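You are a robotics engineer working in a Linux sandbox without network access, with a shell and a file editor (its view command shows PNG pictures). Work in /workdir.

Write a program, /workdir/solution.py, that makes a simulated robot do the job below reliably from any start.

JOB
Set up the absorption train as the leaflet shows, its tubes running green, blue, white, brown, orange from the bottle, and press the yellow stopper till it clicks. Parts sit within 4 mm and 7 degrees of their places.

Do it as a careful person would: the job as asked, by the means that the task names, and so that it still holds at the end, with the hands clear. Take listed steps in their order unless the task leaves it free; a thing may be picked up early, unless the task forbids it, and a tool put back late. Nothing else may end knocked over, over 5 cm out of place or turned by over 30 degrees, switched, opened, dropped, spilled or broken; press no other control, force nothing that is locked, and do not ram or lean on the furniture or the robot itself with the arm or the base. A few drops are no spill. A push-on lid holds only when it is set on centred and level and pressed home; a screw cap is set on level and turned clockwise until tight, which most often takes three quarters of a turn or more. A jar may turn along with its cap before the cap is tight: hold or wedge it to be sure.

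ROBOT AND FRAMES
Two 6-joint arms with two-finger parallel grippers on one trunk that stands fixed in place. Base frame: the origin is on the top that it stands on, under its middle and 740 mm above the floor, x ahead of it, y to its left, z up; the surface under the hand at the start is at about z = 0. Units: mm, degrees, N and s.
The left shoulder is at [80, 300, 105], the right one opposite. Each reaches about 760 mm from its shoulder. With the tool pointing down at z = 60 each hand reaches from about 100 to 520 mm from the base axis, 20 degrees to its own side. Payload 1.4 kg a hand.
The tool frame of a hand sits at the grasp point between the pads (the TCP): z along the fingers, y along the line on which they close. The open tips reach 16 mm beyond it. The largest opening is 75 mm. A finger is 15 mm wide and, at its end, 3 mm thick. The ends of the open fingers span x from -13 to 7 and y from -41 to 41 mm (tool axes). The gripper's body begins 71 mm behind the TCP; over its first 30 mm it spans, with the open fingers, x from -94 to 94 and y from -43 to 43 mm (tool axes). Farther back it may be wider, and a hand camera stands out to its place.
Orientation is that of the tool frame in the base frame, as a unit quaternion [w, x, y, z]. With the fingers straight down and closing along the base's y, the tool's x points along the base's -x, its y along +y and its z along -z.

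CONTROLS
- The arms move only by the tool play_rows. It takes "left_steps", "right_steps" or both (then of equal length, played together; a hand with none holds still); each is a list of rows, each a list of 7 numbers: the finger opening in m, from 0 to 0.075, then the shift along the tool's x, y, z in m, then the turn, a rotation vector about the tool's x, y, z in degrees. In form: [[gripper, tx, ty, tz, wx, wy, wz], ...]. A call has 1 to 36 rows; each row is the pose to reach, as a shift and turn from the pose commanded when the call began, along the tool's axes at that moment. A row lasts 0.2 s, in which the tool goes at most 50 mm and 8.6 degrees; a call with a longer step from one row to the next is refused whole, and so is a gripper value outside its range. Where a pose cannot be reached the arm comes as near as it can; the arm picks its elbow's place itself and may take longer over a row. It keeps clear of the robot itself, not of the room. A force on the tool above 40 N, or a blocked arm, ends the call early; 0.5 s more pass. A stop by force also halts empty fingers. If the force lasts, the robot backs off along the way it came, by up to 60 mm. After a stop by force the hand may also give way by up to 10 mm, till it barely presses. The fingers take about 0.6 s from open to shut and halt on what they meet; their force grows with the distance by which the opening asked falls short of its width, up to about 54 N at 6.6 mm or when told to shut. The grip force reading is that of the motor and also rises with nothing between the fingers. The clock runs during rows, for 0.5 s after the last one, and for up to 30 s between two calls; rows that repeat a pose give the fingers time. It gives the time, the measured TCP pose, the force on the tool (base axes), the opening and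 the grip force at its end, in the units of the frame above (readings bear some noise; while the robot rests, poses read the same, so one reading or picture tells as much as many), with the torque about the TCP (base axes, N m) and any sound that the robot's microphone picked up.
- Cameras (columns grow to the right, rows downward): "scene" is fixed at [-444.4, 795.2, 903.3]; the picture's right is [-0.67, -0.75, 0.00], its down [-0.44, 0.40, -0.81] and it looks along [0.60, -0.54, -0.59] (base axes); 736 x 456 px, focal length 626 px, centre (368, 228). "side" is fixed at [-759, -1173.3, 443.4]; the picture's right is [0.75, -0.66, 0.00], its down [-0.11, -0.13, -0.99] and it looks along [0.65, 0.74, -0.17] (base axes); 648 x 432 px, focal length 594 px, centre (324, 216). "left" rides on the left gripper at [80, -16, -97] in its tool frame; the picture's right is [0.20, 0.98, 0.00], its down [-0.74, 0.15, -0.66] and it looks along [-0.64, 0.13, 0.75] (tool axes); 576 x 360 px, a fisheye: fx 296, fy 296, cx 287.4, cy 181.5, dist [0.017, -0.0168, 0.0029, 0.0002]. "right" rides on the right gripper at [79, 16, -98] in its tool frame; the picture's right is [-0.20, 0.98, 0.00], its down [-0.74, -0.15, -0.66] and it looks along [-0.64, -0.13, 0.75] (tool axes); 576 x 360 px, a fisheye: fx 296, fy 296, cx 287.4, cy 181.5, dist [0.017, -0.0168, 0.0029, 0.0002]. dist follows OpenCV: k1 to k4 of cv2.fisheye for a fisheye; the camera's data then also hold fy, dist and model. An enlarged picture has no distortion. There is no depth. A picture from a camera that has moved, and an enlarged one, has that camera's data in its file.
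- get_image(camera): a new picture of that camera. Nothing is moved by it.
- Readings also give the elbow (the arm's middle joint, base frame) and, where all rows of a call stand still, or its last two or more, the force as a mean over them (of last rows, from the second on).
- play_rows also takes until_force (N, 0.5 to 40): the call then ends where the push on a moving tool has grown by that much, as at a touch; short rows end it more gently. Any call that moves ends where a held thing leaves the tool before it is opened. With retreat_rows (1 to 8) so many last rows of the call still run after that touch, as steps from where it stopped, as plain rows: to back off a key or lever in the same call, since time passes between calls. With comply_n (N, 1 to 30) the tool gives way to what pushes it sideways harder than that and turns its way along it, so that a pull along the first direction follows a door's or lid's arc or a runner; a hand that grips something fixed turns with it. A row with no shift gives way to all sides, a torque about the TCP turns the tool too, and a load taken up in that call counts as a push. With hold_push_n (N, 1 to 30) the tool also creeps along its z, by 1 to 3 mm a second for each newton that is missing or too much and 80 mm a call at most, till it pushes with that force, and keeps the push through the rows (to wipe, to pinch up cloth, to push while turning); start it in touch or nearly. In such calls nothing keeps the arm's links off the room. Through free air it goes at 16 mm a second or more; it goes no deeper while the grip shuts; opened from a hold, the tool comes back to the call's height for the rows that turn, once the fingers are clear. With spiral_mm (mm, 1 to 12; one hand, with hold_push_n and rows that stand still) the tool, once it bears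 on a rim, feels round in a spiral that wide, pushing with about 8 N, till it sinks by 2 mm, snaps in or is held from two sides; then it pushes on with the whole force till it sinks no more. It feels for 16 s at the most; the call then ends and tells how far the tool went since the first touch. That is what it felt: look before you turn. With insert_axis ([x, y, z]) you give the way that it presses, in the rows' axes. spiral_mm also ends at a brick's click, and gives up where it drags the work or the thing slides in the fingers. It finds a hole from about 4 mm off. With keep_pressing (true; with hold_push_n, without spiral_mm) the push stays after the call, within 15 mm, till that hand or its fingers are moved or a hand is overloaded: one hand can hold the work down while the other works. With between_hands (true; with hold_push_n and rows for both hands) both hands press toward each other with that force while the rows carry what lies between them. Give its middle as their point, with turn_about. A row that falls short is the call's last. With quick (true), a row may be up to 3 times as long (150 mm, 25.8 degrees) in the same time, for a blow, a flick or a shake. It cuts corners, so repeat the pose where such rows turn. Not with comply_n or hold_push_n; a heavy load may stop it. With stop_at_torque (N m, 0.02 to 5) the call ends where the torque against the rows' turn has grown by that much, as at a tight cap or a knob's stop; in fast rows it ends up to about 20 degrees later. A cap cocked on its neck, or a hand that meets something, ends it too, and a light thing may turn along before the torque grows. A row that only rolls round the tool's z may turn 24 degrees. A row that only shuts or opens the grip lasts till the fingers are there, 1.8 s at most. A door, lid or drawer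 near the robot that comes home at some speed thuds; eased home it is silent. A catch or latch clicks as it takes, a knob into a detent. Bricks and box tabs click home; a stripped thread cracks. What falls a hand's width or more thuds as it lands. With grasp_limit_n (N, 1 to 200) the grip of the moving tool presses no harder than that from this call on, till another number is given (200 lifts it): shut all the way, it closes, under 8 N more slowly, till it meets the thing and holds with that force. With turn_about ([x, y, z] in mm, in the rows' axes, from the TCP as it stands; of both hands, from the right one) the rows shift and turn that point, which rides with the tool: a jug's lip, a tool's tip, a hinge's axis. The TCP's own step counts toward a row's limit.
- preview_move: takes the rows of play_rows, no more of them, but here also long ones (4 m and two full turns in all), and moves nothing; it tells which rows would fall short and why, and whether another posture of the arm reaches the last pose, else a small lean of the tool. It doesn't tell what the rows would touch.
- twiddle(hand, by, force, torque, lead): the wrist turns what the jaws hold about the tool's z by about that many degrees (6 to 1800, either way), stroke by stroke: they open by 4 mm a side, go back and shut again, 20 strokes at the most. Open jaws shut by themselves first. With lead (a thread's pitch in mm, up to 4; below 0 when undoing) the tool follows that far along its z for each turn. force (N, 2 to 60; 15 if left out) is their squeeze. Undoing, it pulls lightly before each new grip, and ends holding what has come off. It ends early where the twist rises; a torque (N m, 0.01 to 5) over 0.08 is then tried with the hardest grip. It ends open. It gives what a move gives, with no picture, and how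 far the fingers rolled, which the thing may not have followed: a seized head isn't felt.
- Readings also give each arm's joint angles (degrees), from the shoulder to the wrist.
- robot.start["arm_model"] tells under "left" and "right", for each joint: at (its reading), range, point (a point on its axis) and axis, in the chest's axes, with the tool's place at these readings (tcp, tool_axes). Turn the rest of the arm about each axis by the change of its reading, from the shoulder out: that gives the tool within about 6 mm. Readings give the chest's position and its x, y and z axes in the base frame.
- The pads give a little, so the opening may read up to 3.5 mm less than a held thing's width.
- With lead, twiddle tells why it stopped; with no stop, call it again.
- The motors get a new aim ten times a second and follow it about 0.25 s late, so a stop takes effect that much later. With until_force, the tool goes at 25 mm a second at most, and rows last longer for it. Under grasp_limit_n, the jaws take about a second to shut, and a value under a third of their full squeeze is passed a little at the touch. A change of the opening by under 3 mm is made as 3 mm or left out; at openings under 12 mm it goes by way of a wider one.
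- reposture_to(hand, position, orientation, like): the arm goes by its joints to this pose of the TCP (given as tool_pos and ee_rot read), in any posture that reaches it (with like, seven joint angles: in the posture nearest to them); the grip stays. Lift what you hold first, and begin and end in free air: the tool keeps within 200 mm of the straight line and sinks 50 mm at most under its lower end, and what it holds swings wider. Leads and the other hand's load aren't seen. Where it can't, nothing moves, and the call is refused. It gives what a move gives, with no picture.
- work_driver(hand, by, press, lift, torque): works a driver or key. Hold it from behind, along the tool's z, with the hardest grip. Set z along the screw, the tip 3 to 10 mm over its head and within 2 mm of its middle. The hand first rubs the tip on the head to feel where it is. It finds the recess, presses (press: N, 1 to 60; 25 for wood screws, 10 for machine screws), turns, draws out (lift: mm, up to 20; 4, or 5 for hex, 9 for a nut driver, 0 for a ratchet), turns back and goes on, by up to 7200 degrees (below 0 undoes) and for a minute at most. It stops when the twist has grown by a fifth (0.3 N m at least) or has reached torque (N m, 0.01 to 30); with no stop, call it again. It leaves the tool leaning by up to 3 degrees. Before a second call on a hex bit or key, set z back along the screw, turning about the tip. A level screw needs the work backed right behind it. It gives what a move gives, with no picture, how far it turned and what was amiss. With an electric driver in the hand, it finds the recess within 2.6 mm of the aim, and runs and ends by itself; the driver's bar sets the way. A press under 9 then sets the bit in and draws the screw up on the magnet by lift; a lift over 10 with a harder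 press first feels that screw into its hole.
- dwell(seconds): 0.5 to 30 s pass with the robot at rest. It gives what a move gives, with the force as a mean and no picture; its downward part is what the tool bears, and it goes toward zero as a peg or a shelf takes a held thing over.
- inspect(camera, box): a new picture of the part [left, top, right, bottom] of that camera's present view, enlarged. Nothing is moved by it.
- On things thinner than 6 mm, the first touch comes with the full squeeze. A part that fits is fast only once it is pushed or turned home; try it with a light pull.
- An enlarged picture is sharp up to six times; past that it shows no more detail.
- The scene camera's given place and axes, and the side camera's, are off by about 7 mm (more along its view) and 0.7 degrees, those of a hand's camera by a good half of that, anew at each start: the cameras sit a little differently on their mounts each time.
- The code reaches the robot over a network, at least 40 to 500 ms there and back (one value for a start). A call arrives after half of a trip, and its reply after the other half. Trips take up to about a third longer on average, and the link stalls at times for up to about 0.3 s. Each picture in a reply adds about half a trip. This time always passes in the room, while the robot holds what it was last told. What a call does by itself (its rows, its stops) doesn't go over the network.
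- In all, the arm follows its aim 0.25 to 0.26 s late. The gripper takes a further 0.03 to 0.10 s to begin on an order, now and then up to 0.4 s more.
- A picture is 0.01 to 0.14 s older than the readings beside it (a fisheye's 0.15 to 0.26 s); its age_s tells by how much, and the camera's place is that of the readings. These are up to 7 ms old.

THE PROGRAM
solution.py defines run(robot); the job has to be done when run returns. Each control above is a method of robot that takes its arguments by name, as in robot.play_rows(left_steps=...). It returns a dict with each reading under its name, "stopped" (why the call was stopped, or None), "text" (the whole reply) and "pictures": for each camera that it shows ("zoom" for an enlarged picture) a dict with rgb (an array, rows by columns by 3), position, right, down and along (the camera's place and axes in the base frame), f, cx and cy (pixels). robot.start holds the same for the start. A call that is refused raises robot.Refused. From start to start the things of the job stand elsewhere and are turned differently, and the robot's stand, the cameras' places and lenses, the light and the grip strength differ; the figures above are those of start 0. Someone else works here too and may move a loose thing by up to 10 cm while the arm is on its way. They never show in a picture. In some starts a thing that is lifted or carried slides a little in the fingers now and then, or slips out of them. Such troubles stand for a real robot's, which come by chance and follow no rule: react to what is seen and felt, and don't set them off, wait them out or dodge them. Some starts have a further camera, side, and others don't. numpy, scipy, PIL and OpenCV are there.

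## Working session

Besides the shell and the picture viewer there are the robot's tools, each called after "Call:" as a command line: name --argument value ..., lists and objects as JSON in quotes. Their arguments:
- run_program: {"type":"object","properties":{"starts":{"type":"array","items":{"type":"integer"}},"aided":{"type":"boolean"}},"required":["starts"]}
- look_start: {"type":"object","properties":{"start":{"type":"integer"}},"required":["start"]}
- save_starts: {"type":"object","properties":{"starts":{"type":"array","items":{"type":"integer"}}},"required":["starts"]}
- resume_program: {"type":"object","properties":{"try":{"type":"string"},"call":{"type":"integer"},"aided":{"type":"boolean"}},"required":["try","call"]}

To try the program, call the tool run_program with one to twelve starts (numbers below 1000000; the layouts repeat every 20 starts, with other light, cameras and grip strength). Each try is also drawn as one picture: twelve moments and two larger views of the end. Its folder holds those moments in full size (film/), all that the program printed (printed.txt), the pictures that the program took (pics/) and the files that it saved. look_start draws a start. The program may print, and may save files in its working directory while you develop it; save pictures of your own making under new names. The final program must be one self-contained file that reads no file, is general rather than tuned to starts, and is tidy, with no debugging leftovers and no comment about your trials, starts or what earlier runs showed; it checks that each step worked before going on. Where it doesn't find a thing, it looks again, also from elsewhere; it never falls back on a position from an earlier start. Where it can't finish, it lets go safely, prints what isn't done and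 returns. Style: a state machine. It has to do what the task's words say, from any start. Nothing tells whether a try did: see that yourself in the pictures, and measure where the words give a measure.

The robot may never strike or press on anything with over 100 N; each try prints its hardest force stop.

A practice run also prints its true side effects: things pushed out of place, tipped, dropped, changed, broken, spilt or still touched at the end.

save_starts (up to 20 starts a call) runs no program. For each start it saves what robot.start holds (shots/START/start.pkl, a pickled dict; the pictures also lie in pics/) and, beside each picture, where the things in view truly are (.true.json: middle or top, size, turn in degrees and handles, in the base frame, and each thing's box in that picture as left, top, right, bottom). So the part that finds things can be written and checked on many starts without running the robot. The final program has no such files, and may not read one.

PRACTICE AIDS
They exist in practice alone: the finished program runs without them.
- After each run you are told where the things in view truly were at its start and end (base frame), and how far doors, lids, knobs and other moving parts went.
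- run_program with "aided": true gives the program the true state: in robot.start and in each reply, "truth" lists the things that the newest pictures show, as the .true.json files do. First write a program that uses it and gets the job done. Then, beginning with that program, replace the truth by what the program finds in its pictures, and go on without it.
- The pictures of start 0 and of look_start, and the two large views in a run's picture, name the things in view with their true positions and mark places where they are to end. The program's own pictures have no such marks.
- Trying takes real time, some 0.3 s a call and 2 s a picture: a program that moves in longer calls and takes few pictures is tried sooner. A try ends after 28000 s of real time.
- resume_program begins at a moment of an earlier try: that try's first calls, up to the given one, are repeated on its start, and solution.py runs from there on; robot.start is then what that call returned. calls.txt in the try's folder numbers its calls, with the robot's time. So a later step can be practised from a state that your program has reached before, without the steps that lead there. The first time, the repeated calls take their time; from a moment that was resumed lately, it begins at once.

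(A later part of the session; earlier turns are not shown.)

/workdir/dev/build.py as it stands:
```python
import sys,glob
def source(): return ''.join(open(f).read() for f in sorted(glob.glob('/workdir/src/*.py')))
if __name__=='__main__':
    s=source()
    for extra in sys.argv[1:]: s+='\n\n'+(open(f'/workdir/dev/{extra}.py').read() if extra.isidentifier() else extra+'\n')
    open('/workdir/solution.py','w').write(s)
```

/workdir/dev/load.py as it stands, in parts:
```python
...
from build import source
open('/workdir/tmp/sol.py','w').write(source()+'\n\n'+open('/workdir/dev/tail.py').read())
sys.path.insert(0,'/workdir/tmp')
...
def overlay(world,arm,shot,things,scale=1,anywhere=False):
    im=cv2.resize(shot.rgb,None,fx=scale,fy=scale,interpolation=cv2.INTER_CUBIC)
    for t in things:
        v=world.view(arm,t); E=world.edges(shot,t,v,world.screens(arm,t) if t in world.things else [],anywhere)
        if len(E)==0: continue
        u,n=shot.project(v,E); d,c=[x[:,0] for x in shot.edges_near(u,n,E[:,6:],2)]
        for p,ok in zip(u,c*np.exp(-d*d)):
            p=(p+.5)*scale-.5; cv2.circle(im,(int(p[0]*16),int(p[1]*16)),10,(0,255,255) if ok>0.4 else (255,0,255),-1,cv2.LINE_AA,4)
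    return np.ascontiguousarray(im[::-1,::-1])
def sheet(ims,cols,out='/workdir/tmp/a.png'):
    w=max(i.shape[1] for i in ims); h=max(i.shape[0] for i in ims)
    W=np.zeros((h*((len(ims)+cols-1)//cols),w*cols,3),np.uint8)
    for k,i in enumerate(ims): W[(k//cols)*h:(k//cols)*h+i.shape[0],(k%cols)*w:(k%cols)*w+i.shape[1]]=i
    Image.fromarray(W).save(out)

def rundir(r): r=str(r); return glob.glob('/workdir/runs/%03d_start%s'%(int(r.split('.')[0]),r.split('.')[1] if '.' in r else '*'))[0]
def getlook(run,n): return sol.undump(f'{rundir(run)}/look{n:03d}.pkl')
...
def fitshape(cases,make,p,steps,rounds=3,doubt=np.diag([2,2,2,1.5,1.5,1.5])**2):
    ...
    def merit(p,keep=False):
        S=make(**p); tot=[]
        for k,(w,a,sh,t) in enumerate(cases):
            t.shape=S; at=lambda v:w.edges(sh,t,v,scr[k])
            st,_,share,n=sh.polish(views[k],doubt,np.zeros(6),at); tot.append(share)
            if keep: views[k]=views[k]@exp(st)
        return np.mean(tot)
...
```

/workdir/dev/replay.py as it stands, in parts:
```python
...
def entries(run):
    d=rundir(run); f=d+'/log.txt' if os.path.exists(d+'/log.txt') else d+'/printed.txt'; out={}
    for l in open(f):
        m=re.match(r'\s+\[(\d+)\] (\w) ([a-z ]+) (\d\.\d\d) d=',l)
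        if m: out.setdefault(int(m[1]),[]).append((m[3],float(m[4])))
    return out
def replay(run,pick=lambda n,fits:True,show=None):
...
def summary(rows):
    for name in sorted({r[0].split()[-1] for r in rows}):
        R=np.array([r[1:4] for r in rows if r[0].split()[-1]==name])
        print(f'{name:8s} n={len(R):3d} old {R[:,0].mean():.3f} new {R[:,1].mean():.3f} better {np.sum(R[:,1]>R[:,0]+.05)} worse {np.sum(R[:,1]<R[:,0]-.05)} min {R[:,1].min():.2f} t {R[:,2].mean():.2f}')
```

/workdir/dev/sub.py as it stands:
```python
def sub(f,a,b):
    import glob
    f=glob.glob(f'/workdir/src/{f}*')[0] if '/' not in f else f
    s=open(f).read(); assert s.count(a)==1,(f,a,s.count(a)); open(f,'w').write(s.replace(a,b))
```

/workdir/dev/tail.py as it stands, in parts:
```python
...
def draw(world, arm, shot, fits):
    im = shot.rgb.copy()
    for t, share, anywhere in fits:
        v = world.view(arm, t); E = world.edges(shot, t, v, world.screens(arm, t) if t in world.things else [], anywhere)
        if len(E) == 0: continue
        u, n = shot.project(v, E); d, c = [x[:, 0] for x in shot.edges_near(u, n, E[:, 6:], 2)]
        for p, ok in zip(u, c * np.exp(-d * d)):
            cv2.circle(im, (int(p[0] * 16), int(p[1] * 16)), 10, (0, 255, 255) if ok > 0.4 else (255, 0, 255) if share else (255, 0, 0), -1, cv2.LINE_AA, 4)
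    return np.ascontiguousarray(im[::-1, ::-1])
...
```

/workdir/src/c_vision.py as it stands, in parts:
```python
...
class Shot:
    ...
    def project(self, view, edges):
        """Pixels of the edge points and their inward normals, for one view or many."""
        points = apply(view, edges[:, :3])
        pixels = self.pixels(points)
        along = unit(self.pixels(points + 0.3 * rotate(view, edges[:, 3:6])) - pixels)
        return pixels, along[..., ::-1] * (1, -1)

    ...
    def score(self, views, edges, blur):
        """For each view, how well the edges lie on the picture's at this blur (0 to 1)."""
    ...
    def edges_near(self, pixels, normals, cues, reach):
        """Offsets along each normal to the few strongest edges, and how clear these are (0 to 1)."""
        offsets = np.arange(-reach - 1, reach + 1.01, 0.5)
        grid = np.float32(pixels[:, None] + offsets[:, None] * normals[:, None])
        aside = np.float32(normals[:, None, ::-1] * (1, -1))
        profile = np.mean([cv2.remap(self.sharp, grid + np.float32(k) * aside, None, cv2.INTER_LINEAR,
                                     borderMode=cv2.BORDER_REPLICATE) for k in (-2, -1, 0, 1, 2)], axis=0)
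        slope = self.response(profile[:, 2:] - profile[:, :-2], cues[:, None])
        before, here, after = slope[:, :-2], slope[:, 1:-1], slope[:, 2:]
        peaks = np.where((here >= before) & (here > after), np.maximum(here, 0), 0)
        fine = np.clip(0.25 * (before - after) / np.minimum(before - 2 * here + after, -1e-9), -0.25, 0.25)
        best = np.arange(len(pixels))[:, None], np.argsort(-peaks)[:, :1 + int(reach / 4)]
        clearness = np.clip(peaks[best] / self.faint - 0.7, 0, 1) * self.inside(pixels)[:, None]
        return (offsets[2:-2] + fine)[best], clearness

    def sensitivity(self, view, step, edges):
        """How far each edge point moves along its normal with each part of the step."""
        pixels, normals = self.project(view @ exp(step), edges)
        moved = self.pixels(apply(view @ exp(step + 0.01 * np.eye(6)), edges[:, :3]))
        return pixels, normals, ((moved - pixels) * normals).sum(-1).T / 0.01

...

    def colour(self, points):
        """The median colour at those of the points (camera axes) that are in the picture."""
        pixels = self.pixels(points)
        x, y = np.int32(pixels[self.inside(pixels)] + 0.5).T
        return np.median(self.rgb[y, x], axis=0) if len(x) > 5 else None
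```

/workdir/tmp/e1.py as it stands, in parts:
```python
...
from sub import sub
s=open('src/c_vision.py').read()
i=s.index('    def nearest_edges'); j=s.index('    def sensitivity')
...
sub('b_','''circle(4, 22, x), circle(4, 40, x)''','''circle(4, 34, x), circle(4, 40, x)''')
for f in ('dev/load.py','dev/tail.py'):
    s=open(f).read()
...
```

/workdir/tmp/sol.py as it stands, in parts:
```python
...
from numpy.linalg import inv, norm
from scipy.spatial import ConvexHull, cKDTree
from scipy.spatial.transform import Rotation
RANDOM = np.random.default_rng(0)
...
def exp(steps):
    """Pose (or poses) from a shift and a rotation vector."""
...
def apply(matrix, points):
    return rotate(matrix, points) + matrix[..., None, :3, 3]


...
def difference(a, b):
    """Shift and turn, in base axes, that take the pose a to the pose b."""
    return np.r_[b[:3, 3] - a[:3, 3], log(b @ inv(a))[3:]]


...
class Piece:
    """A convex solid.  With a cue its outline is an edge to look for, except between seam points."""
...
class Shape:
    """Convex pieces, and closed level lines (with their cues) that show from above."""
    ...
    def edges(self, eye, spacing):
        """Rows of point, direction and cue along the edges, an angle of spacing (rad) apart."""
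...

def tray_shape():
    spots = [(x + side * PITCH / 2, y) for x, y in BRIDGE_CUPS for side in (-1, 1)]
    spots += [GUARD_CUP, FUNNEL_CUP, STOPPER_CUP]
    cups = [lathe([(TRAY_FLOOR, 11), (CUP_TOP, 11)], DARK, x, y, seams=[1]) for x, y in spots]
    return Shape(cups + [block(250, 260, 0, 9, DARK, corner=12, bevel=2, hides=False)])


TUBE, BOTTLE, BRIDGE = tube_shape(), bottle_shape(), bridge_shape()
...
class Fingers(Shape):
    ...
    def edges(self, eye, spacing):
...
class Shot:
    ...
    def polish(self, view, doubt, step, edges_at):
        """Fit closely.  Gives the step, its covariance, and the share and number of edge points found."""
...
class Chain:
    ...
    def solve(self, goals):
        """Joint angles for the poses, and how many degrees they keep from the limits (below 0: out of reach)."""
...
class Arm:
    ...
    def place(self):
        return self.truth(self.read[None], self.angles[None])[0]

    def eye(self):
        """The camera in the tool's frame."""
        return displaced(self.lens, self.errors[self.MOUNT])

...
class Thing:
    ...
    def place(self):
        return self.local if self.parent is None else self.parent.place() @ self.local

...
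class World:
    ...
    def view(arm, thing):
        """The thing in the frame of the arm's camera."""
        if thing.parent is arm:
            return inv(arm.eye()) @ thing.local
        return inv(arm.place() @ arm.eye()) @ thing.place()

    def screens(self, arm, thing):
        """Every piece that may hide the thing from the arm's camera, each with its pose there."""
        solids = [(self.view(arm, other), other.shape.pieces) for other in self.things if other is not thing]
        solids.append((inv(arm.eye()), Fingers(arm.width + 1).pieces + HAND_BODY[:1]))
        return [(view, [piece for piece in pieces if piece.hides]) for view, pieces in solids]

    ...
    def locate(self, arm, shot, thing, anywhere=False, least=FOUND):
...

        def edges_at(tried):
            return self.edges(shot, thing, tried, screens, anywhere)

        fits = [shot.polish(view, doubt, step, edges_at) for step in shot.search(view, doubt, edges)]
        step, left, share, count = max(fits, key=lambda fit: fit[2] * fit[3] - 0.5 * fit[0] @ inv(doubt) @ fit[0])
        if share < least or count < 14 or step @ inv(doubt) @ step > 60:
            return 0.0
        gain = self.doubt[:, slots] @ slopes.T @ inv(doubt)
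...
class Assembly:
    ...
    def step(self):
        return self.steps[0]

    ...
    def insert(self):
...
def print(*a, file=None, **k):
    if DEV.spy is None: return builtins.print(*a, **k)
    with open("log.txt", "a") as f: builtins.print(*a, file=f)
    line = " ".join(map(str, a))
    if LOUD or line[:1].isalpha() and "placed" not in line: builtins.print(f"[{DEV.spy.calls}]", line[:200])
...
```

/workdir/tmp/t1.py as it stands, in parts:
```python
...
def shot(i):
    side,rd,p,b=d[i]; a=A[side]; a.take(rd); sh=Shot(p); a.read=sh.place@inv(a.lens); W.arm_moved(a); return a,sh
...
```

```bash
cd /workdir && cat > tmp/b1.py <<'E'
import sys; sys.path.insert(0,'dev')
from load import *
ims=[]
for r,n in (('21.3',169),(14,226),(14,182)):
    a,arm,sh=getlook(r,n); t=a.step.part; w=a.world
    v0=w.view(arm,t); scr=w.screens(arm,t)
    l0=t.local.copy(); at=lambda v:w.edges(sh,t,v,scr)
    D=np.diag([10,10,10,10,10,10])**2
    res=[]
    for k in range(25):
        s0=RANDOM.normal(size=6)*[2,1,1,1,1,1]
        st,left,share,c=sh.polish(v0,D,s0,at); st,left,share,c=sh.polish(v0,D,st,at); res.append((share,st,np.sqrt(np.diag(left))))
    res.sort(key=lambda r:-r[0])
    for x in res[:8]: print(round(x[0],2),x[1],x[2])
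    print()
    t.local=l0@exp(res[0][1]); ims.append(overlay(w,arm,sh,[t],2)[60:1060,300:900])
sheet(ims,3)
E
python3 tmp/b1.py
```

```text
0.62 [ 5.83 -2.45 -2.62 -1.76 -1.57 -0.1 ] [0.19 0.04 0.11 0.08 0.09 0.05]
0.62 [ 5.84 -2.46 -2.63 -1.76 -1.58 -0.11] [0.19 0.04 0.11 0.08 0.09 0.05]
0.62 [ 5.83 -2.45 -2.62 -1.76 -1.58 -0.1 ] [0.19 0.04 0.11 0.08 0.09 0.05]
0.62 [ 5.81 -2.45 -2.61 -1.77 -1.58 -0.1 ] [0.19 0.04 0.11 0.08 0.09 0.05]
0.62 [ 5.81 -2.45 -2.62 -1.76 -1.56 -0.11] [0.19 0.04 0.11 0.08 0.09 0.05]
0.62 [ 5.83 -2.45 -2.63 -1.76 -1.57 -0.1 ] [0.19 0.04 0.11 0.08 0.09 0.05]
0.62 [ 5.82 -2.45 -2.62 -1.77 -1.57 -0.11] [0.19 0.04 0.11 0.08 0.09 0.05]
0.62 [ 5.82 -2.45 -2.62 -1.76 -1.57 -0.1 ] [0.19 0.04 0.11 0.08 0.09 0.05]

0.64 [-6.93  1.3  -2.47  1.63  1.63  0.2 ] [0.18 0.03 0.09 0.07 0.07 0.05]
0.64 [-6.9   1.29 -2.45  1.62  1.62  0.2 ] [0.18 0.03 0.09 0.07 0.07 0.05]
0.64 [-6.93  1.3  -2.47  1.62  1.63  0.21] [0.18 0.03 0.09 0.07 0.07 0.05]
0.64 [-6.91  1.29 -2.46  1.62  1.63  0.2 ] [0.18 0.03 0.09 0.07 0.07 0.05]
0.64 [-6.91  1.3  -2.46  1.63  1.63  0.2 ] [0.18 0.03 0.09 0.07 0.07 0.05]
0.64 [-6.92  1.3  -2.46  1.63  1.63  0.21] [0.18 0.03 0.09 0.07 0.07 0.05]
0.64 [-6.92  1.3  -2.46  1.62  1.63  0.2 ] [0.18 0.03 0.09 0.07 0.07 0.05]
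0.64 [-6.92  1.3  -2.46  1.62  1.63  0.2 ] [0.18 0.03 0.09 0.07 0.07 0.05]

0.74 [ 1.31 -0.18 -0.47  0.79 -0.34  0.09] [0.12 0.03 0.06 0.06 0.07 0.04]
0.74 [ 1.32 -0.18 -0.47  0.78 -0.34  0.1 ] [0.12 0.03 0.06 0.06 0.07 0.04]
0.74 [ 1.31 -0.18 -0.47  0.78 -0.35  0.09] [0.12 0.03 0.06 0.06 0.07 0.04]
0.74 [ 1.32 -0.18 -0.47  0.78 -0.34  0.1 ] [0.12 0.03 0.06 0.06 0.07 0.04]
0.74 [ 1.32 -0.18 -0.47  0.78 -0.34  0.1 ] [0.12 0.03 0.06 0.06 0.07 0.04]
0.74 [ 1.32 -0.18 -0.47  0.79 -0.34  0.1 ] [0.12 0.03 0.06 0.06 0.07 0.04]
0.74 [ 1.3  -0.18 -0.46  0.78 -0.34  0.1 ] [0.12 0.03 0.06 0.06 0.07 0.04]
0.74 [ 1.31 -0.18 -0.47  0.77 -0.34  0.1 ] [0.12 0.03 0.06 0.06 0.07 0.04]
```

View /workdir/tmp/a.png

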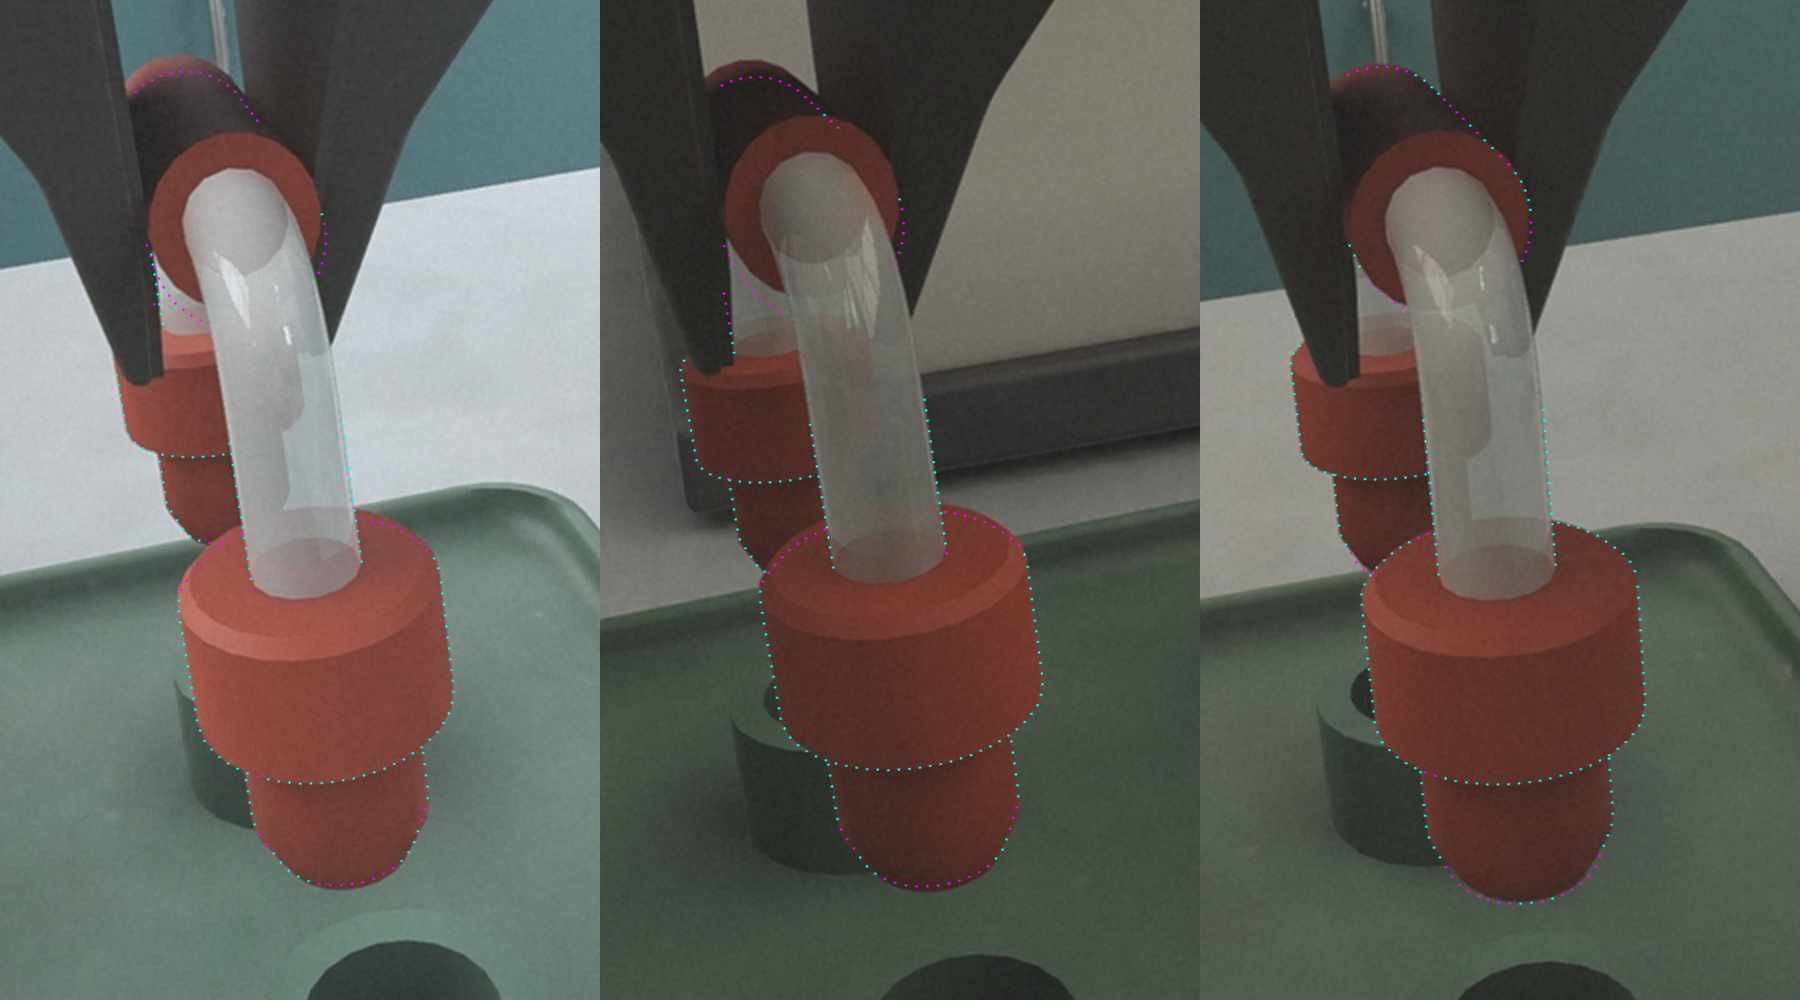

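```bash
cd /workdir && cat > tmp/b3.py <<'E'
import sys; sys.path.insert(0,'dev')
from load import *
import copy
def scaled(S,sy):
    M=np.array([1,sy,1]); return Shape([Piece(p.points*M,p.cue,p.seams,p.hides) for p in S.pieces])
for r,n in (('21.3',163),('21.3',169),('21.3',171),('21.3',173),(14,182),(14,184),(14,194),(14,206),(14,208),(14,223),(14,226),(14,228),(14,238),(14,242),(14,249),(14,276)):
    a,arm,sh=getlook(r,n); t=a.step.part; w=a.world; S=t.shape
    v0=w.view(arm,t); scr=w.screens(arm,t); at=lambda v:w.edges(sh,t,v,scr)
    D=np.diag([5,5,5,4,4,4])**2; res=[]
    for sy in (.88,.9,.92,.94,.96,.98,1,1.02,1.04):
        t.shape=scaled(S,sy); st,left,share,c=sh.polish(v0,D,np.zeros(6),at); st,left,share,c=sh.polish(v0,D,st,at); res.append((share,sy,st))
    print(r,n,a.state.name,arm.width,np.array([x[0] for x in res]),max(res,key=lambda x:x[0])[1:])
E
python3 tmp/b3.py
```

```text
21.3 163 GRASP 29.5 [0.4  0.34 0.34 0.3  0.44 0.29 0.33 0.41 0.63] (1.04, array([ 1.89,  2.28, -0.71,  0.02, -2.24, -0.11]))
21.3 169 LIFT 11.3 [0.42 0.48 0.56 0.7  0.77 0.67 0.62 0.43 0.38] (0.96, array([ 1.43, -1.82, -0.15, -1.65, -0.48, -0.19]))
21.3 171 CARRY 11.0 [0.38 0.43 0.54 0.6  0.75 0.74 0.66 0.61 0.55] (0.96, array([-2.92,  0.37,  1.67, -0.53,  0.84,  0.11]))
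21.3 173 INSERT 11.3 [0.44 0.47 0.6  0.73 0.75 0.67 0.62 0.58 0.53] (0.96, array([-1.57,  0.21,  1.02, -0.44,  0.2 ,  0.01]))
14 182 LIFT 10.8 [0.36 0.47 0.46 0.52 0.59 0.79 0.74 0.69 0.62] (0.98, array([-0.1 ,  0.05,  0.16,  0.73, -0.  ,  0.12]))
14 184 CARRY 11.2 [0.45 0.57 0.59 0.72 0.77 0.73 0.65 0.6  0.58] (0.96, array([-0.76,  0.03,  0.45, -0.28,  0.16,  0.14]))
14 194 INSERT 11.2 [0.52 0.53 0.66 0.85 0.8  0.64 0.58 0.65 0.52] (0.94, array([-2.2 ,  0.41,  0.94, -0.33,  0.98, -0.01]))
14 206 LIFT 10.8 [0.36 0.39 0.46 0.5  0.61 0.82 0.74 0.66 0.62] (0.98, array([ 0.44, -1.25,  0.74, -1.11, -0.35, -0.09]))
14 208 CARRY 11.2 [0.46 0.39 0.53 0.62 0.69 0.67 0.59 0.55 0.45] (0.96, array([-0.92,  0.13,  0.53, -0.14,  0.21,  0.03]))
14 223 GRASP 29.0 [0.39 0.35 0.43 0.49 0.54 0.7  0.84 0.86 0.73] (1.02, array([-3.12,  0.41, -0.54,  0.27,  0.36,  0.16]))
14 226 LIFT 10.8 [0.56 0.47 0.58 0.76 0.75 0.68 0.64 0.6  0.45] (0.94, array([-0.72,  0.29,  0.26,  1.38,  0.22,  0.05]))
14 228 CARRY 10.8 [0.44 0.47 0.51 0.53 0.69 0.8  0.79 0.72 0.66] (0.98, array([ 2.52, -0.34,  1.32,  0.78, -0.62, -0.09]))
14 238 INSERT 11.2 [0.39 0.48 0.63 0.8  0.82 0.64 0.64 0.63 0.64] (0.96, array([ 1.12, -0.12,  0.51,  0.26, -0.31, -0.07]))
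14 242 CHECK 29.0 [0.44 0.47 0.5  0.47 0.56 0.72 0.91 0.81 0.7 ] (1, array([ 0.69,  0.86, -0.66, -0.15,  0.02,  0.07]))
14 249 LIFT 10.8 [0.34 0.39 0.42 0.47 0.6  0.79 0.72 0.65 0.62] (0.98, array([-0.06, -0.29,  0.11, -0.01, -0.06, -0.06]))
14 276 LIFT 10.8 [0.5  0.4  0.45 0.5  0.65 0.81 0.71 0.69 0.63] (0.98, array([-2.6 , -0.5 ,  0.59, -1.44,  0.44,  0.  ]))
```

```bash
cd /workdir && cat > tmp/b4.py <<'E'
import sys; sys.path.insert(0,'dev')
from replay import *
def scaled(S,sy,ax):
    M=np.eye(3)+(sy-1)*np.outer(ax,ax); return Shape([Piece(p.points@M,p.cue,p.seams,p.hides) for p in S.pieces],[(l@M,c) for l,c in S.lines])
for r in (15,16,17,18,19,20,'21.4'):
  for n in entries(r):
    if not os.path.exists(f'{rundir(r)}/look{n:03d}.pkl'): continue
    a,arm,sh=getlook(r,n); w=a.world
    if not a.steps or a.step.part.parent is not arm or a.step.part.shape is BRIDGE: continue
    t=a.step.part; S=t.shape; ax=t.local[1,:3]
    v0=w.view(arm,t); scr=w.screens(arm,t); at=lambda v:w.edges(sh,t,v,scr)
    D=np.diag([3,3,3,3,3,1])**2; res=[]
    for sy in (.92,.94,.96,.98,1,1.02,1.04):
        t.shape=scaled(S,sy,ax); st,left,share,c=sh.polish(v0,D,np.zeros(6),at); res.append((share,sy,st))
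    print(r,n,t.name,a.state.name,arm.width,np.array([x[0] for x in res]),*max(res,key=lambda x:x[0])[1:])
E
python3 tmp/b4.py
```

```text
15 321 funnel LIFT 32.5 [0.46 0.5  0.53 0.55 0.62 0.54 0.54] 1 [-0.53  1.16  0.55  1.38  0.79 -0.02]
15 323 funnel CARRY 32.5 [0.43 0.55 0.53 0.58 0.57 0.53 0.48] 0.98 [ 0.6  -1.26  0.31 -0.94 -0.15  0.24]
16 324 funnel LIFT 32.5 [0.42 0.45 0.5  0.55 0.6  0.57 0.48] 1 [ 0.06  0.5  -0.72  0.44  0.09 -0.6 ]
16 326 funnel CARRY 32.5 [0.46 0.49 0.58 0.58 0.59 0.54 0.47] 1 [-0.18  0.05  0.06 -0.03 -0.   -0.58]
16 328 funnel INSERT 32.5 [0.46 0.48 0.56 0.62 0.6  0.53 0.52] 0.98 [ 0.9  -0.6   0.21 -0.47 -0.23  0.41]
16 336 funnel INSERT 32.5 [0.43 0.48 0.58 0.66 0.64 0.57 0.56] 0.98 [ 0.77 -0.48  0.22 -0.51 -0.34  0.73]
16 347 stopper LIFT 17.1 [0.5  0.5  0.61 0.62 0.62 0.65 0.65] 1.02 [-1.02  2.01  0.81  0.25  1.2  -0.68]
16 349 stopper CARRY 17.1 [0.6  0.66 0.6  0.75 0.87 0.78 0.7 ] 1 [-0.34  0.38 -0.09 -0.09 -0.09 -0.08]
16 351 stopper INSERT 17.1 [0.63 0.66 0.59 0.75 0.84 0.72 0.7 ] 1 [-0.28  0.18 -0.04 -0.2  -0.04 -0.08]
16 356 stopper INSERT 17.1 [0.64 0.65 0.75 0.8  0.86 0.61 0.66] 1 [-0.1   0.05 -0.14 -0.49 -0.21 -0.05]
17 366 stopper RELEASE 17.1 [0.61 0.64 0.69 0.68 0.81 0.76 0.72] 1 [ 0.19 -0.15 -0.14 -1.2  -1.21 -0.06]
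18 360 stopper RELEASE 17.5 [0.53 0.5  0.39 0.44 0.41 0.39 0.37] 0.92 [-0.97 -2.64  1.08 -4.04  2.54 -0.  ]
19 363 stopper RELEASE 17.1 [0.67 0.7  0.71 0.72 0.84 0.8  0.71] 1 [ 0.89 -0.51 -0.15 -1.87 -2.79 -0.01]
20 388 stopper RELEASE 17.1 [0.56 0.58 0.7  0.78 0.91 0.81 0.74] 1 [ 0.17 -0.27  0.95  0.16  1.67 -0.12]
21.4 36 bottle LIFT 39.5 [0.46 0.48 0.54 0.6  0.75 0.59 0.58] 1 [-0.11  0.19  0.11  0.1   0.49 -0.03]
21.4 38 bottle CARRY 39.5 [0.49 0.5  0.49 0.54 0.59 0.55 0.46] 1 [ 0.2  -0.16  0.03  0.01 -0.03 -0.22]
21.4 40 bottle INSERT 39.5 [0.44 0.47 0.47 0.57 0.63 0.57 0.52] 1 [-0.02 -0.07 -0.01 -0.02  0.05 -0.09]
21.4 43 bottle INSERT 39.5 [0.44 0.48 0.48 0.57 0.65 0.58 0.5 ] 1 [ 0.04  0.07  0.01  0.05 -0.02  0.05]
21.4 48 bottle INSERT 39.5 [0.39 0.41 0.43 0.42 0.47 0.47 0.43] 1 [-0.78 -0.12  0.01 -0.06  0.43 -0.25]
21.4 60 green tube LIFT 19.4 [0.59 0.63 0.69 0.74 0.72 0.7  0.62] 0.98 [ 0.12  0.11  0.24 -0.21 -0.59  0.26]
21.4 62 green tube CARRY 19.4 [0.74 0.77 0.77 0.73 0.7  0.66 0.64] 0.96 [ 0.73  0.67  0.4   0.72 -0.7   1.93]
21.4 64 green tube INSERT 19.4 [0.69 0.71 0.71 0.68 0.65 0.61 0.58] 0.96 [ 0.28  0.84  0.56  0.73 -0.54  2.  ]
21.4 70 green tube INSERT 19.4 [0.63 0.68 0.68 0.7  0.68 0.62 0.58] 0.98 [ 0.07  0.28  0.52  0.37 -0.34  1.2 ]
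21.4 83 blue tube LIFT 19.8 [0.46 0.49 0.47 0.54 0.54 0.49 0.46] 0.98 [ 0.27 -1.39  0.28 -0.23 -0.55 -0.6 ]
```

```bash
cd /workdir && cat > tmp/c1.py <<'E'
import sys; sys.path.insert(0,'dev')
from replay import *
r='21.3'; mv={m[0]:m for m in pickle.load(open(rundir(r)+'/moves.pkl','rb'))}
for n in list(entries(r))[8:48]:
    a,arm,sh=getlook(r,n); now=sh.place@inv(arm.lens)
    if n-1 in mv:
        prev=[m for k,m in mv.items() if k<n-1 and m[1]==arm.name][-1]
        print(n,a.state.name,'creep',difference(arm.read,now),'move',difference(prev[3],arm.read)[:3].round(0),'lag',difference(arm.command,arm.read)[:3])
E
python3 tmp/c1.py
```

```text
21 SURVEY creep [-1.2  -0.37 -0.18 -0.09  0.03 -0.08] move [ 70. -44.   8.] lag [ 0.42 -0.87 -1.89]
23 SURVEY creep [-1.03 -0.86  0.01 -0.03  0.06  0.03] move [  6. 292.  32.] lag [-2.24 -1.11  1.66]
25 SURVEY creep [-1.37 -1.09  0.25 -0.06  0.01 -0.07] move [49.  6. -2.] lag [-0.27  0.14  0.38]
28 APPROACH creep [ 0.47  0.13 -0.09  0.11  0.06  0.  ] move [ -44.  -62. -124.] lag [ 1.3  -0.39  2.07]
31 GRASP creep [ 0.23 -0.22 -0.02  0.11  0.04  0.01] move [  1.   1. -29.] lag [ 0.8  -0.89  0.63]
34 LIFT creep [ 0.62  0.06 -0.43  0.04  0.02 -0.03] move [-1. -0. 17.] lag [-0.56 -1.3  -1.89]
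36 CARRY creep [ 0.45  0.18  0.03  0.17 -0.03  0.01] move [   5. -202.   73.] lag [-0.68  2.65 -2.21]
38 INSERT creep [ 0.41  0.22  0.05  0.22  0.03 -0.03] move [44. -6. -2.] lag [-1.85  1.3  -1.76]
42 INSERT creep [ 0.63  0.13  0.05  0.02 -0.03 -0.  ] move [-1.  1. -0.] lag [ 0.14  0.56 -1.21]
47 INSERT creep [ 0.59  0.45 -0.06  0.04 -0.04  0.02] move [  0.  -0. -43.] lag [-0.52  0.72  7.13]
51 CHECK creep [ 0.64  0.25 -0.07  0.1  -0.03 -0.03] move [-1.  0. 29.] lag [-0.89  0.21 -1.2 ]
53 APPROACH creep [ 0.68  0.3  -0.07  0.18  0.01  0.01] move [ 50. 157.  19.] lag [0.02 0.61 0.49]
55 GRASP creep [ 0.68 -0.09 -0.07  0.07  0.09 -0.02] move [ -1.  -0. -32.] lag [-0.39  0.55  0.55]
58 LIFT creep [ 0.61  0.04 -0.09  0.1  -0.1  -0.09] move [-1. -0. 61.] lag [-1.52  0.3  -2.01]
60 CARRY creep [ 0.75  0.12 -0.21  0.08 -0.02 -0.1 ] move [-114. -196.   30.] lag [-2.64  4.26 -1.4 ]
62 INSERT creep [ 0.74  0.03 -0.32  0.13  0.03  0.04] move [47. -7. -3.] lag [-1.78  2.88 -1.47]
68 INSERT creep [ 0.76 -0.06 -0.18  0.13 -0.06 -0.04] move [ -1.   1. -41.] lag [-1.45  2.11  8.07]
72 CHECK creep [ 0.75 -0.27 -0.02  0.08 -0.05  0.  ] move [ 0.  1. 30.] lag [ 0.08  1.15 -0.5 ]
74 APPROACH creep [ 0.84 -0.13 -0.23  0.02 -0.04 -0.02] move [ 81. 337.  -8.] lag [ 0.61 -1.16  2.17]
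77 GRASP creep [ 0.78 -0.03 -0.16  0.02 -0.06 -0.01] move [ -1.   1. -28.] lag [-0.37 -0.86  0.86]
80 LIFT creep [ 1.01 -0.15 -0.11  0.11  0.01 -0.01] move [-1.  0. 60.] lag [-1.74 -0.05 -2.32]
82 CARRY creep [ 1.22  0.29  0.1   0.08 -0.    0.09] move [-124. -376.   30.] lag [-0.68  3.07 -0.9 ]
84 INSERT creep [ 1.69  0.47 -0.65  0.24  0.04  0.06] move [ 42. -13.  -4.] lag [-2.12  2.06 -1.56]
90 INSERT creep [ 0.63 -0.24  0.12  0.14 -0.07 -0.03] move [ -1.   0. -42.] lag [-0.34  1.07  7.23]
94 CHECK creep [ 1.37  0.08 -0.17  0.05 -0.11  0.06] move [ 0. -0. 30.] lag [-0.14 -0.23  0.49]
96 APPROACH creep [ 1.18 -0.43 -0.09  0.1  -0.02 -0.01] move [ 73. 215. -13.] lag [ 0.71  2.05 -1.14]
98 GRASP creep [ 0.84 -0.54 -0.26  0.07 -0.07 -0.07] move [ -1.  -2. -29.] lag [-0.09  1.29 -0.56]
101 LIFT creep [ 1.25  0.05  0.13  0.07 -0.03 -0.01] move [-1. -1. 62.] lag [-1.15  0.78 -2.19]
103 CARRY creep [ 0.96 -0.06 -0.17  0.02 -0.1  -0.02] move [-103. -232.   31.] lag [ 0.23  1.81 -0.02]
105 INSERT creep [ 0.96 -1.07 -0.31 -0.   -0.11 -0.05] move [ 31. -29.  -4.] lag [-2.08  2.66 -0.71]
111 INSERT creep [ 1.05 -0.48 -0.04 -0.02 -0.08  0.03] move [ -2.   0. -42.] lag [-0.86  1.69  7.06]
115 CHECK creep [ 0.78 -0.48 -0.08  0.1  -0.04  0.05] move [ 0.  0. 31.] lag [0.15 0.32 1.1 ]
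117 APPROACH creep [ 1.14  0.13 -1.04  0.04 -0.02 -0.03] move [ 79. 391. -12.] lag [-1.34  0.01  2.27]
119 GRASP creep [ 0.84  0.46 -0.23  0.07 -0.05  0.03] move [  1.   1. -32.] lag [-0.72 -0.05  1.76]
122 LIFT creep [ 0.98  0.15  0.07  0.07 -0.12  0.08] move [ 0. -1. 60.] lag [-1.03 -0.8  -1.65]
124 CARRY creep [ 1.25 -0.45 -0.57  0.09 -0.11 -0.05] move [-126. -428.   31.] lag [-0.68  0.42 -1.83]
126 INSERT creep [ 0.87 -0.19  0.42  0.05 -0.16 -0.08] move [ 43. -10.  -2.] lag [-0.36  3.48 -1.91]
132 INSERT creep [ 0.87 -0.08 -0.08  0.05 -0.09 -0.07] move [ -1.   0. -42.] lag [0.77 1.45 5.39]
136 CHECK creep [ 0.9   0.1  -0.07  0.08 -0.04 -0.03] move [ 1.  1. 31.] lag [0.56 0.47 1.2 ]
138 APPROACH creep [ 1.12 -0.24  0.04  0.05 -0.06  0.09] move [ 80. 395. -14.] lag [ 0.22 -0.09  0.71]
```

```bash
cd /workdir && cat > tmp/e2.py <<'E'
import sys; sys.path.insert(0,'dev')
from sub import sub
s=open('src/c_vision.py').read()
i=s.index('    def sensitivity'); j=s.index('    def colour')
s=s[:i]+'''    def sensitivity(self, views, step, edges):
        """How far each edge point moves along its normal with each part of the step."""
        pixels, normals = self.project(views(step), edges)
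        moved = self.pixels(apply(views(step + 0.01 * np.eye(len(step))), edges[:, :3]))
        return pixels, normals, ((moved - pixels) * normals).sum(-1).T / 0.01

    def search(self, views, doubt, edges):
        """The likeliest few steps within the covariance doubt; views turns steps into the model's views."""
        edges = edges[::len(edges) // 110 + 1]
        _, _, slopes = self.sensitivity(views, np.zeros(len(doubt)), edges)
        grip = slopes.T @ slopes / len(edges)
        spreads = np.sqrt(np.abs(np.linalg.eigvals(grip @ doubt)))
        blurs = [blur for blur in (6.0, 3.0) if spreads.max() > 2.2 * blur] + [1.5]
        count = int(np.clip(60 * np.prod(1 + spreads / blurs[0]), 500, 50000))
        steps = 1.2 * RANDOM.normal(size=(count, len(doubt))) @ np.linalg.cholesky(doubt).T
        weight = inv(doubt)

        def merit(tried, blur):
            return self.score(views(tried), edges, blur) - 0.002 * ((tried @ weight) * tried).sum(1)

        keep = 60 if count > 10000 else 14
        steps = steps[np.argsort(-merit(steps, blurs[0]))[:keep]]
        for blur in blurs:
            for stride in (0.8, 0.5, 0.3):
                spread = np.linalg.cholesky(inv(weight + grip / blur ** 2)) * stride
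                tried = steps[:, None] + RANDOM.normal(size=(len(steps), 30, len(doubt))) @ spread.T
                tried[:, 0] = steps
                merits = merit(np.vstack(tried), blur).reshape(len(steps), -1)
                steps = tried[np.arange(len(steps)), merits.argmax(1)]
            steps = steps[np.argsort(-merits.max(1))[:max(8, len(steps) // 2)]]
        distinct = []
        for step in steps:
            if all((step - other) @ grip @ (step - other) > 4 for other in distinct):
                distinct.append(step)
        return distinct[:3]

    def agree(self, views, weight, step, edges, reach, starts):
        """The best of several robust fits, begun round the step, to the edges within reach (px)."""
        pixels, normals, slopes = self.sensitivity(views, step, edges)
        offsets, clearness = self.edges_near(pixels, normals, edges[:, 6:], reach)
        spread = np.linalg.cholesky(inv(weight + slopes.T @ slopes / len(edges) / (0.17 * reach) ** 2))
        changes = RANDOM.normal(size=(starts, len(step))) @ spread.T * (np.arange(starts) > 0)[:, None]
        for width in np.geomspace(0.3 * reach, 0.7, 8):
            misses = offsets - (changes @ slopes.T)[..., None]
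            trusts = clearness / (1 + (misses / width) ** 2) ** 2
            trusts *= 2 * (trusts == trusts.max(-1, keepdims=True))
            information = slopes.T * trusts.sum(-1)[:, None] @ slopes + weight
            pulls = (trusts * offsets).sum(-1) @ slopes - weight @ step
            changes = np.linalg.solve(information, pulls[..., None])[..., 0]
        steps, found = step + changes, (clearness * np.exp(-misses ** 2)).max(-1)
        best = np.argmax(found.sum(1) - 0.5 * ((steps @ weight) * steps).sum(1))
        return steps[best], inv(information[best]), found[best].mean(), found[best].sum()

    def polish(self, views, doubt, step, edges_at):
        """Fit closely.  Gives the step, its covariance, and the share and number of edge points found."""
        for reach, starts in ((self.focal ** 0.7 / 9, 40), (4, 8), (2.5, 1)):
            edges = edges_at(views(step))
            if len(edges) < 12:
                return step, doubt, 0.0, 0
            step, *quality = self.agree(views, inv(doubt), step, edges, reach, starts)
        return step, *quality

'''+s[j:]
s=s.replace("[:, :1 + int(reach / 4)]","[:, :2 + int(reach / 6)]")
open('src/c_vision.py','w').write(s)
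sub('e_','''        def edges_at(tried):
            return self.edges(shot, thing, tried, screens, anywhere)

        fits = [shot.polish(view, doubt, step, edges_at) for step in shot.search(view, doubt, edges)]
        step, left, share, count = max(fits, key=lambda fit: fit[2] * fit[3] - 0.5 * fit[0] @ inv(doubt) @ fit[0])
        if share < least or count < 14 or step @ inv(doubt) @ step > 60:
''','''        pinched = thing.parent is arm and thing.shape in SOFT
        squash = inv(thing.local) @ np.diag([0, -0.02, 0, 0]) @ thing.local * pinched
        wider = block_diag(doubt, 1)

        def views(steps):
            return view @ exp(steps[..., :6]) @ (np.eye(4) + (1.5 + steps[..., 6, None, None]) * squash)

        def edges_at(tried):
            return self.edges(shot, thing, tried, screens, anywhere)

        fits = [shot.polish(views, wider, step, edges_at) for step in shot.search(views, wider, edges)]
        step, left, share, count = max(fits, key=lambda fit: fit[2] * fit[3] - 0.5 * fit[0] @ inv(wider) @ fit[0])
        global SQ; SQ = (1.5 + step[6]) * 2 * pinched
        step, left = step[:6], left[:6, :6]
        if share < least or count < 14 or step @ inv(doubt) @ step > 60:
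''')
sub('a_','from scipy.spatial import Conv','from scipy.linalg import block_diag\nfrom scipy.spatial import Conv')
sub('b_','''tray_shape()

# A finger''','''tray_shape()
SOFT = (TUBE, BRIDGE)   # these are gripped by their rubber, and look a few per cent thinner while held

# A finger''')
sub('/workdir/dev/replay.py','n,d))','n,d,sol.SQ))')
s=open('dev/load.py').read()
s=s.replace("d,c=[x[:,0] for x in shot.edges_near(u,n,E[:,6:],2)]","d,c=shot.edges_near(u,n,E[:,6:],2)").replace("zip(u,c*np.exp(-d*d))","zip(u,(c*np.exp(-d*d)).max(1))")
s=s.replace("sh.polish(views[k],doubt,","sh.polish(lambda s:views[k]@exp(s),doubt,")
open('dev/load.py','w').write(s)
s=open('dev/tail.py').read()
s=s.replace("d, c = [x[:, 0] for x in shot.edges_near(u, n, E[:, 6:], 2)]","d, c = shot.edges_near(u, n, E[:, 6:], 2)").replace("zip(u, c * np.exp(-d * d))","zip(u, (c * np.exp(-d * d)).max(1))")
open('dev/tail.py','w').write(s)
E
python3 tmp/e2.py; cat > tmp/r1.py <<'E'
import sys; sys.path.insert(0,'dev')
from replay import *
rows=replay(14)+replay('21.3')
summary(rows)
for r in rows:
    if r[6] or r[2]<r[1]-.05: print(r[4],r[0],r[1],round(r[2],2),r[5],round(r[6],1))
E
time python3 tmp/r1.py
```

```text
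bottle   n= 13 old 0.728 new 0.729 better 0 worse 0 min 0.00 t 0.13
bridge   n= 40 old 0.726 new 0.822 better 17 worse 0 min 0.69 t 0.13
fingers  n= 14 old 0.801 new 0.805 better 0 worse 0 min 0.00 t 0.02
funnel   n=  4 old 0.602 new 0.693 better 4 worse 0 min 0.66 t 0.10
rack     n= 52 old 0.876 new 0.877 better 0 worse 0 min 0.00 t 0.09
stand    n=  6 old 0.862 new 0.862 better 0 worse 0 min 0.83 t 0.11
tray     n=  8 old 0.795 new 0.814 better 2 worse 0 min 0.72 t 0.15
tube     n= 86 old 0.771 new 0.786 better 9 worse 0 min 0.63 t 0.11
182 bridge 0.77 0.81 [ 0.21  0.    0.04  0.73 -0.1   0.11] 1.4
184 bridge 0.6 0.77 [-0.5   0.01  0.34 -0.2   0.16  0.12] 4.1
186 bridge 0.63 0.77 [-0.71  0.23  0.44 -0.25  0.29 -0.04] 3.1
194 bridge 0.46 0.87 [-1.22  0.23  0.54 -0.24  0.81 -0.06] 4.9
206 bridge 0.76 0.82 [ 0.59 -1.27  0.68 -1.11 -0.4  -0.1 ] 1.7
208 bridge 0.49 0.69 [ 0.21 -0.06  0.22 -0.23 -0.35  0.1 ] 3.1
210 bridge 0.53 0.74 [-0.33  0.1   0.4  -0.3   0.03 -0.05] 4.3
215 bridge 0.47 0.87 [-0.97  0.21  0.55 -0.44  0.49 -0.11] 3.9
226 bridge 0.54 0.8 [-1.21  0.45  0.07  1.41  0.36  0.01] 5.0
228 bridge 0.78 0.8 [ 0.84 -0.04  0.6   0.71 -0.4  -0.08] 0.5
230 bridge 0.77 0.8 [ 0.8  -0.05  0.43  0.32 -0.18 -0.02] 1.5
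238 bridge 0.45 0.85 [ 0.8  -0.01  0.42  0.28 -0.31 -0.04] 4.3
249 bridge 0.74 0.8 [-0.24 -0.24  0.04  0.01  0.02 -0.07] 1.6
251 bridge 0.63 0.7 [ 0.45  0.04  0.32  0.23 -0.13 -0.09] 2.2
253 bridge 0.67 0.7 [ 0.59 -0.05  0.35  0.21 -0.24 -0.11] 1.8
261 bridge 0.56 0.85 [ 0.8  -0.1   0.45  0.18 -0.37 -0.01] 4.0
276 bridge 0.73 0.81 [-2.43 -0.53  0.63 -1.43  0.43 -0.  ] 2.1
278 bridge 0.65 0.69 [-0.21  0.05  0.23  0.39  0.26  0.08] 1.2
280 bridge 0.64 0.69 [-0.19  0.05  0.18  0.38  0.27 -0.02] 1.0
284 bridge 0.57 0.89 [ 0.85 -0.15  0.33  0.18 -0.44 -0.08] 3.1
58 green tube 0.88 0.89 [-0.15 -1.01  0.18 -0.25  0.14  0.72] 0.5
60 green tube 0.83 0.82 [ 0.27 -0.07  0.03  0.05 -0.11  0.33] 0.9
62 green tube 0.82 0.83 [-0.   -0.25  0.06 -0.05  0.05 -0.03] 1.0
68 green tube 0.75 0.77 [ 0.31 -0.39  0.01 -0.13 -0.09 -0.28] 1.8
80 blue tube 0.85 0.85 [-0.75 -0.54 -0.02 -0.13  0.56  0.85] 0.4
82 blue tube 0.76 0.76 [ 0.21  0.27 -0.1   0.16 -0.07 -0.07] 2.8
84 blue tube 0.75 0.77 [-0.14  0.05 -0.04  0.03  0.11 -0.74] 5.0
90 blue tube 0.72 0.76 [-0.14  0.05 -0.04  0.01  0.06 -0.27] 4.3
101 white tube 0.79 0.8 [-0.58 -0.7  -0.13 -0.16  0.02  0.01] 0.1
103 white tube 0.7 0.75 [-0.39 -0.36 -0.01 -0.05  0.23 -0.55] 1.6
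105 white tube 0.73 0.74 [-0.39  0.03  0.03  0.04  0.1   0.28] 1.6
111 white tube 0.8 0.8 [-0.24 -0.11  0.03  0.    0.07  0.04] 1.0
122 brown tube 0.84 0.86 [-0.21 -0.98  0.52 -0.3  -0.05 -0.09] 1.3
124 brown tube 0.78 0.79 [-0.33 -0.06  0.01  0.06  0.2   0.17] 1.6
126 brown tube 0.75 0.77 [-0.08 -0.11  0.04  0.01  0.02  0.28] 1.7
132 brown tube 0.77 0.8 [-0.53 -0.26  0.03 -0.07  0.24  0.24] 1.8
143 orange tube 0.88 0.9 [-0.09 -1.16  0.24 -0.31 -0.24 -0.43] 0.9
145 orange tube 0.81 0.82 [-0.39 -0.45 -0.04 -0.11  0.21 -0.18] 1.4
147 orange tube 0.83 0.83 [-0.23 -0.47  0.04 -0.14  0.11 -0.06] 0.9
153 orange tube 0.82 0.84 [-0.9   0.01  0.05  0.03  0.43  0.15] 1.4
169 bridge 0.53 0.79 [ 0.85 -1.7   0.02 -1.61 -0.21 -0.19] 4.7
171 bridge 0.64 0.72 [-0.61  0.01  0.66 -0.57  0.15  0.12] 1.6
173 bridge 0.56 0.75 [-0.4  -0.01  0.58 -0.53 -0.16  0.06] 3.5
real	0m29.211s
user	0m30.715s
sys	0m0.368s
```

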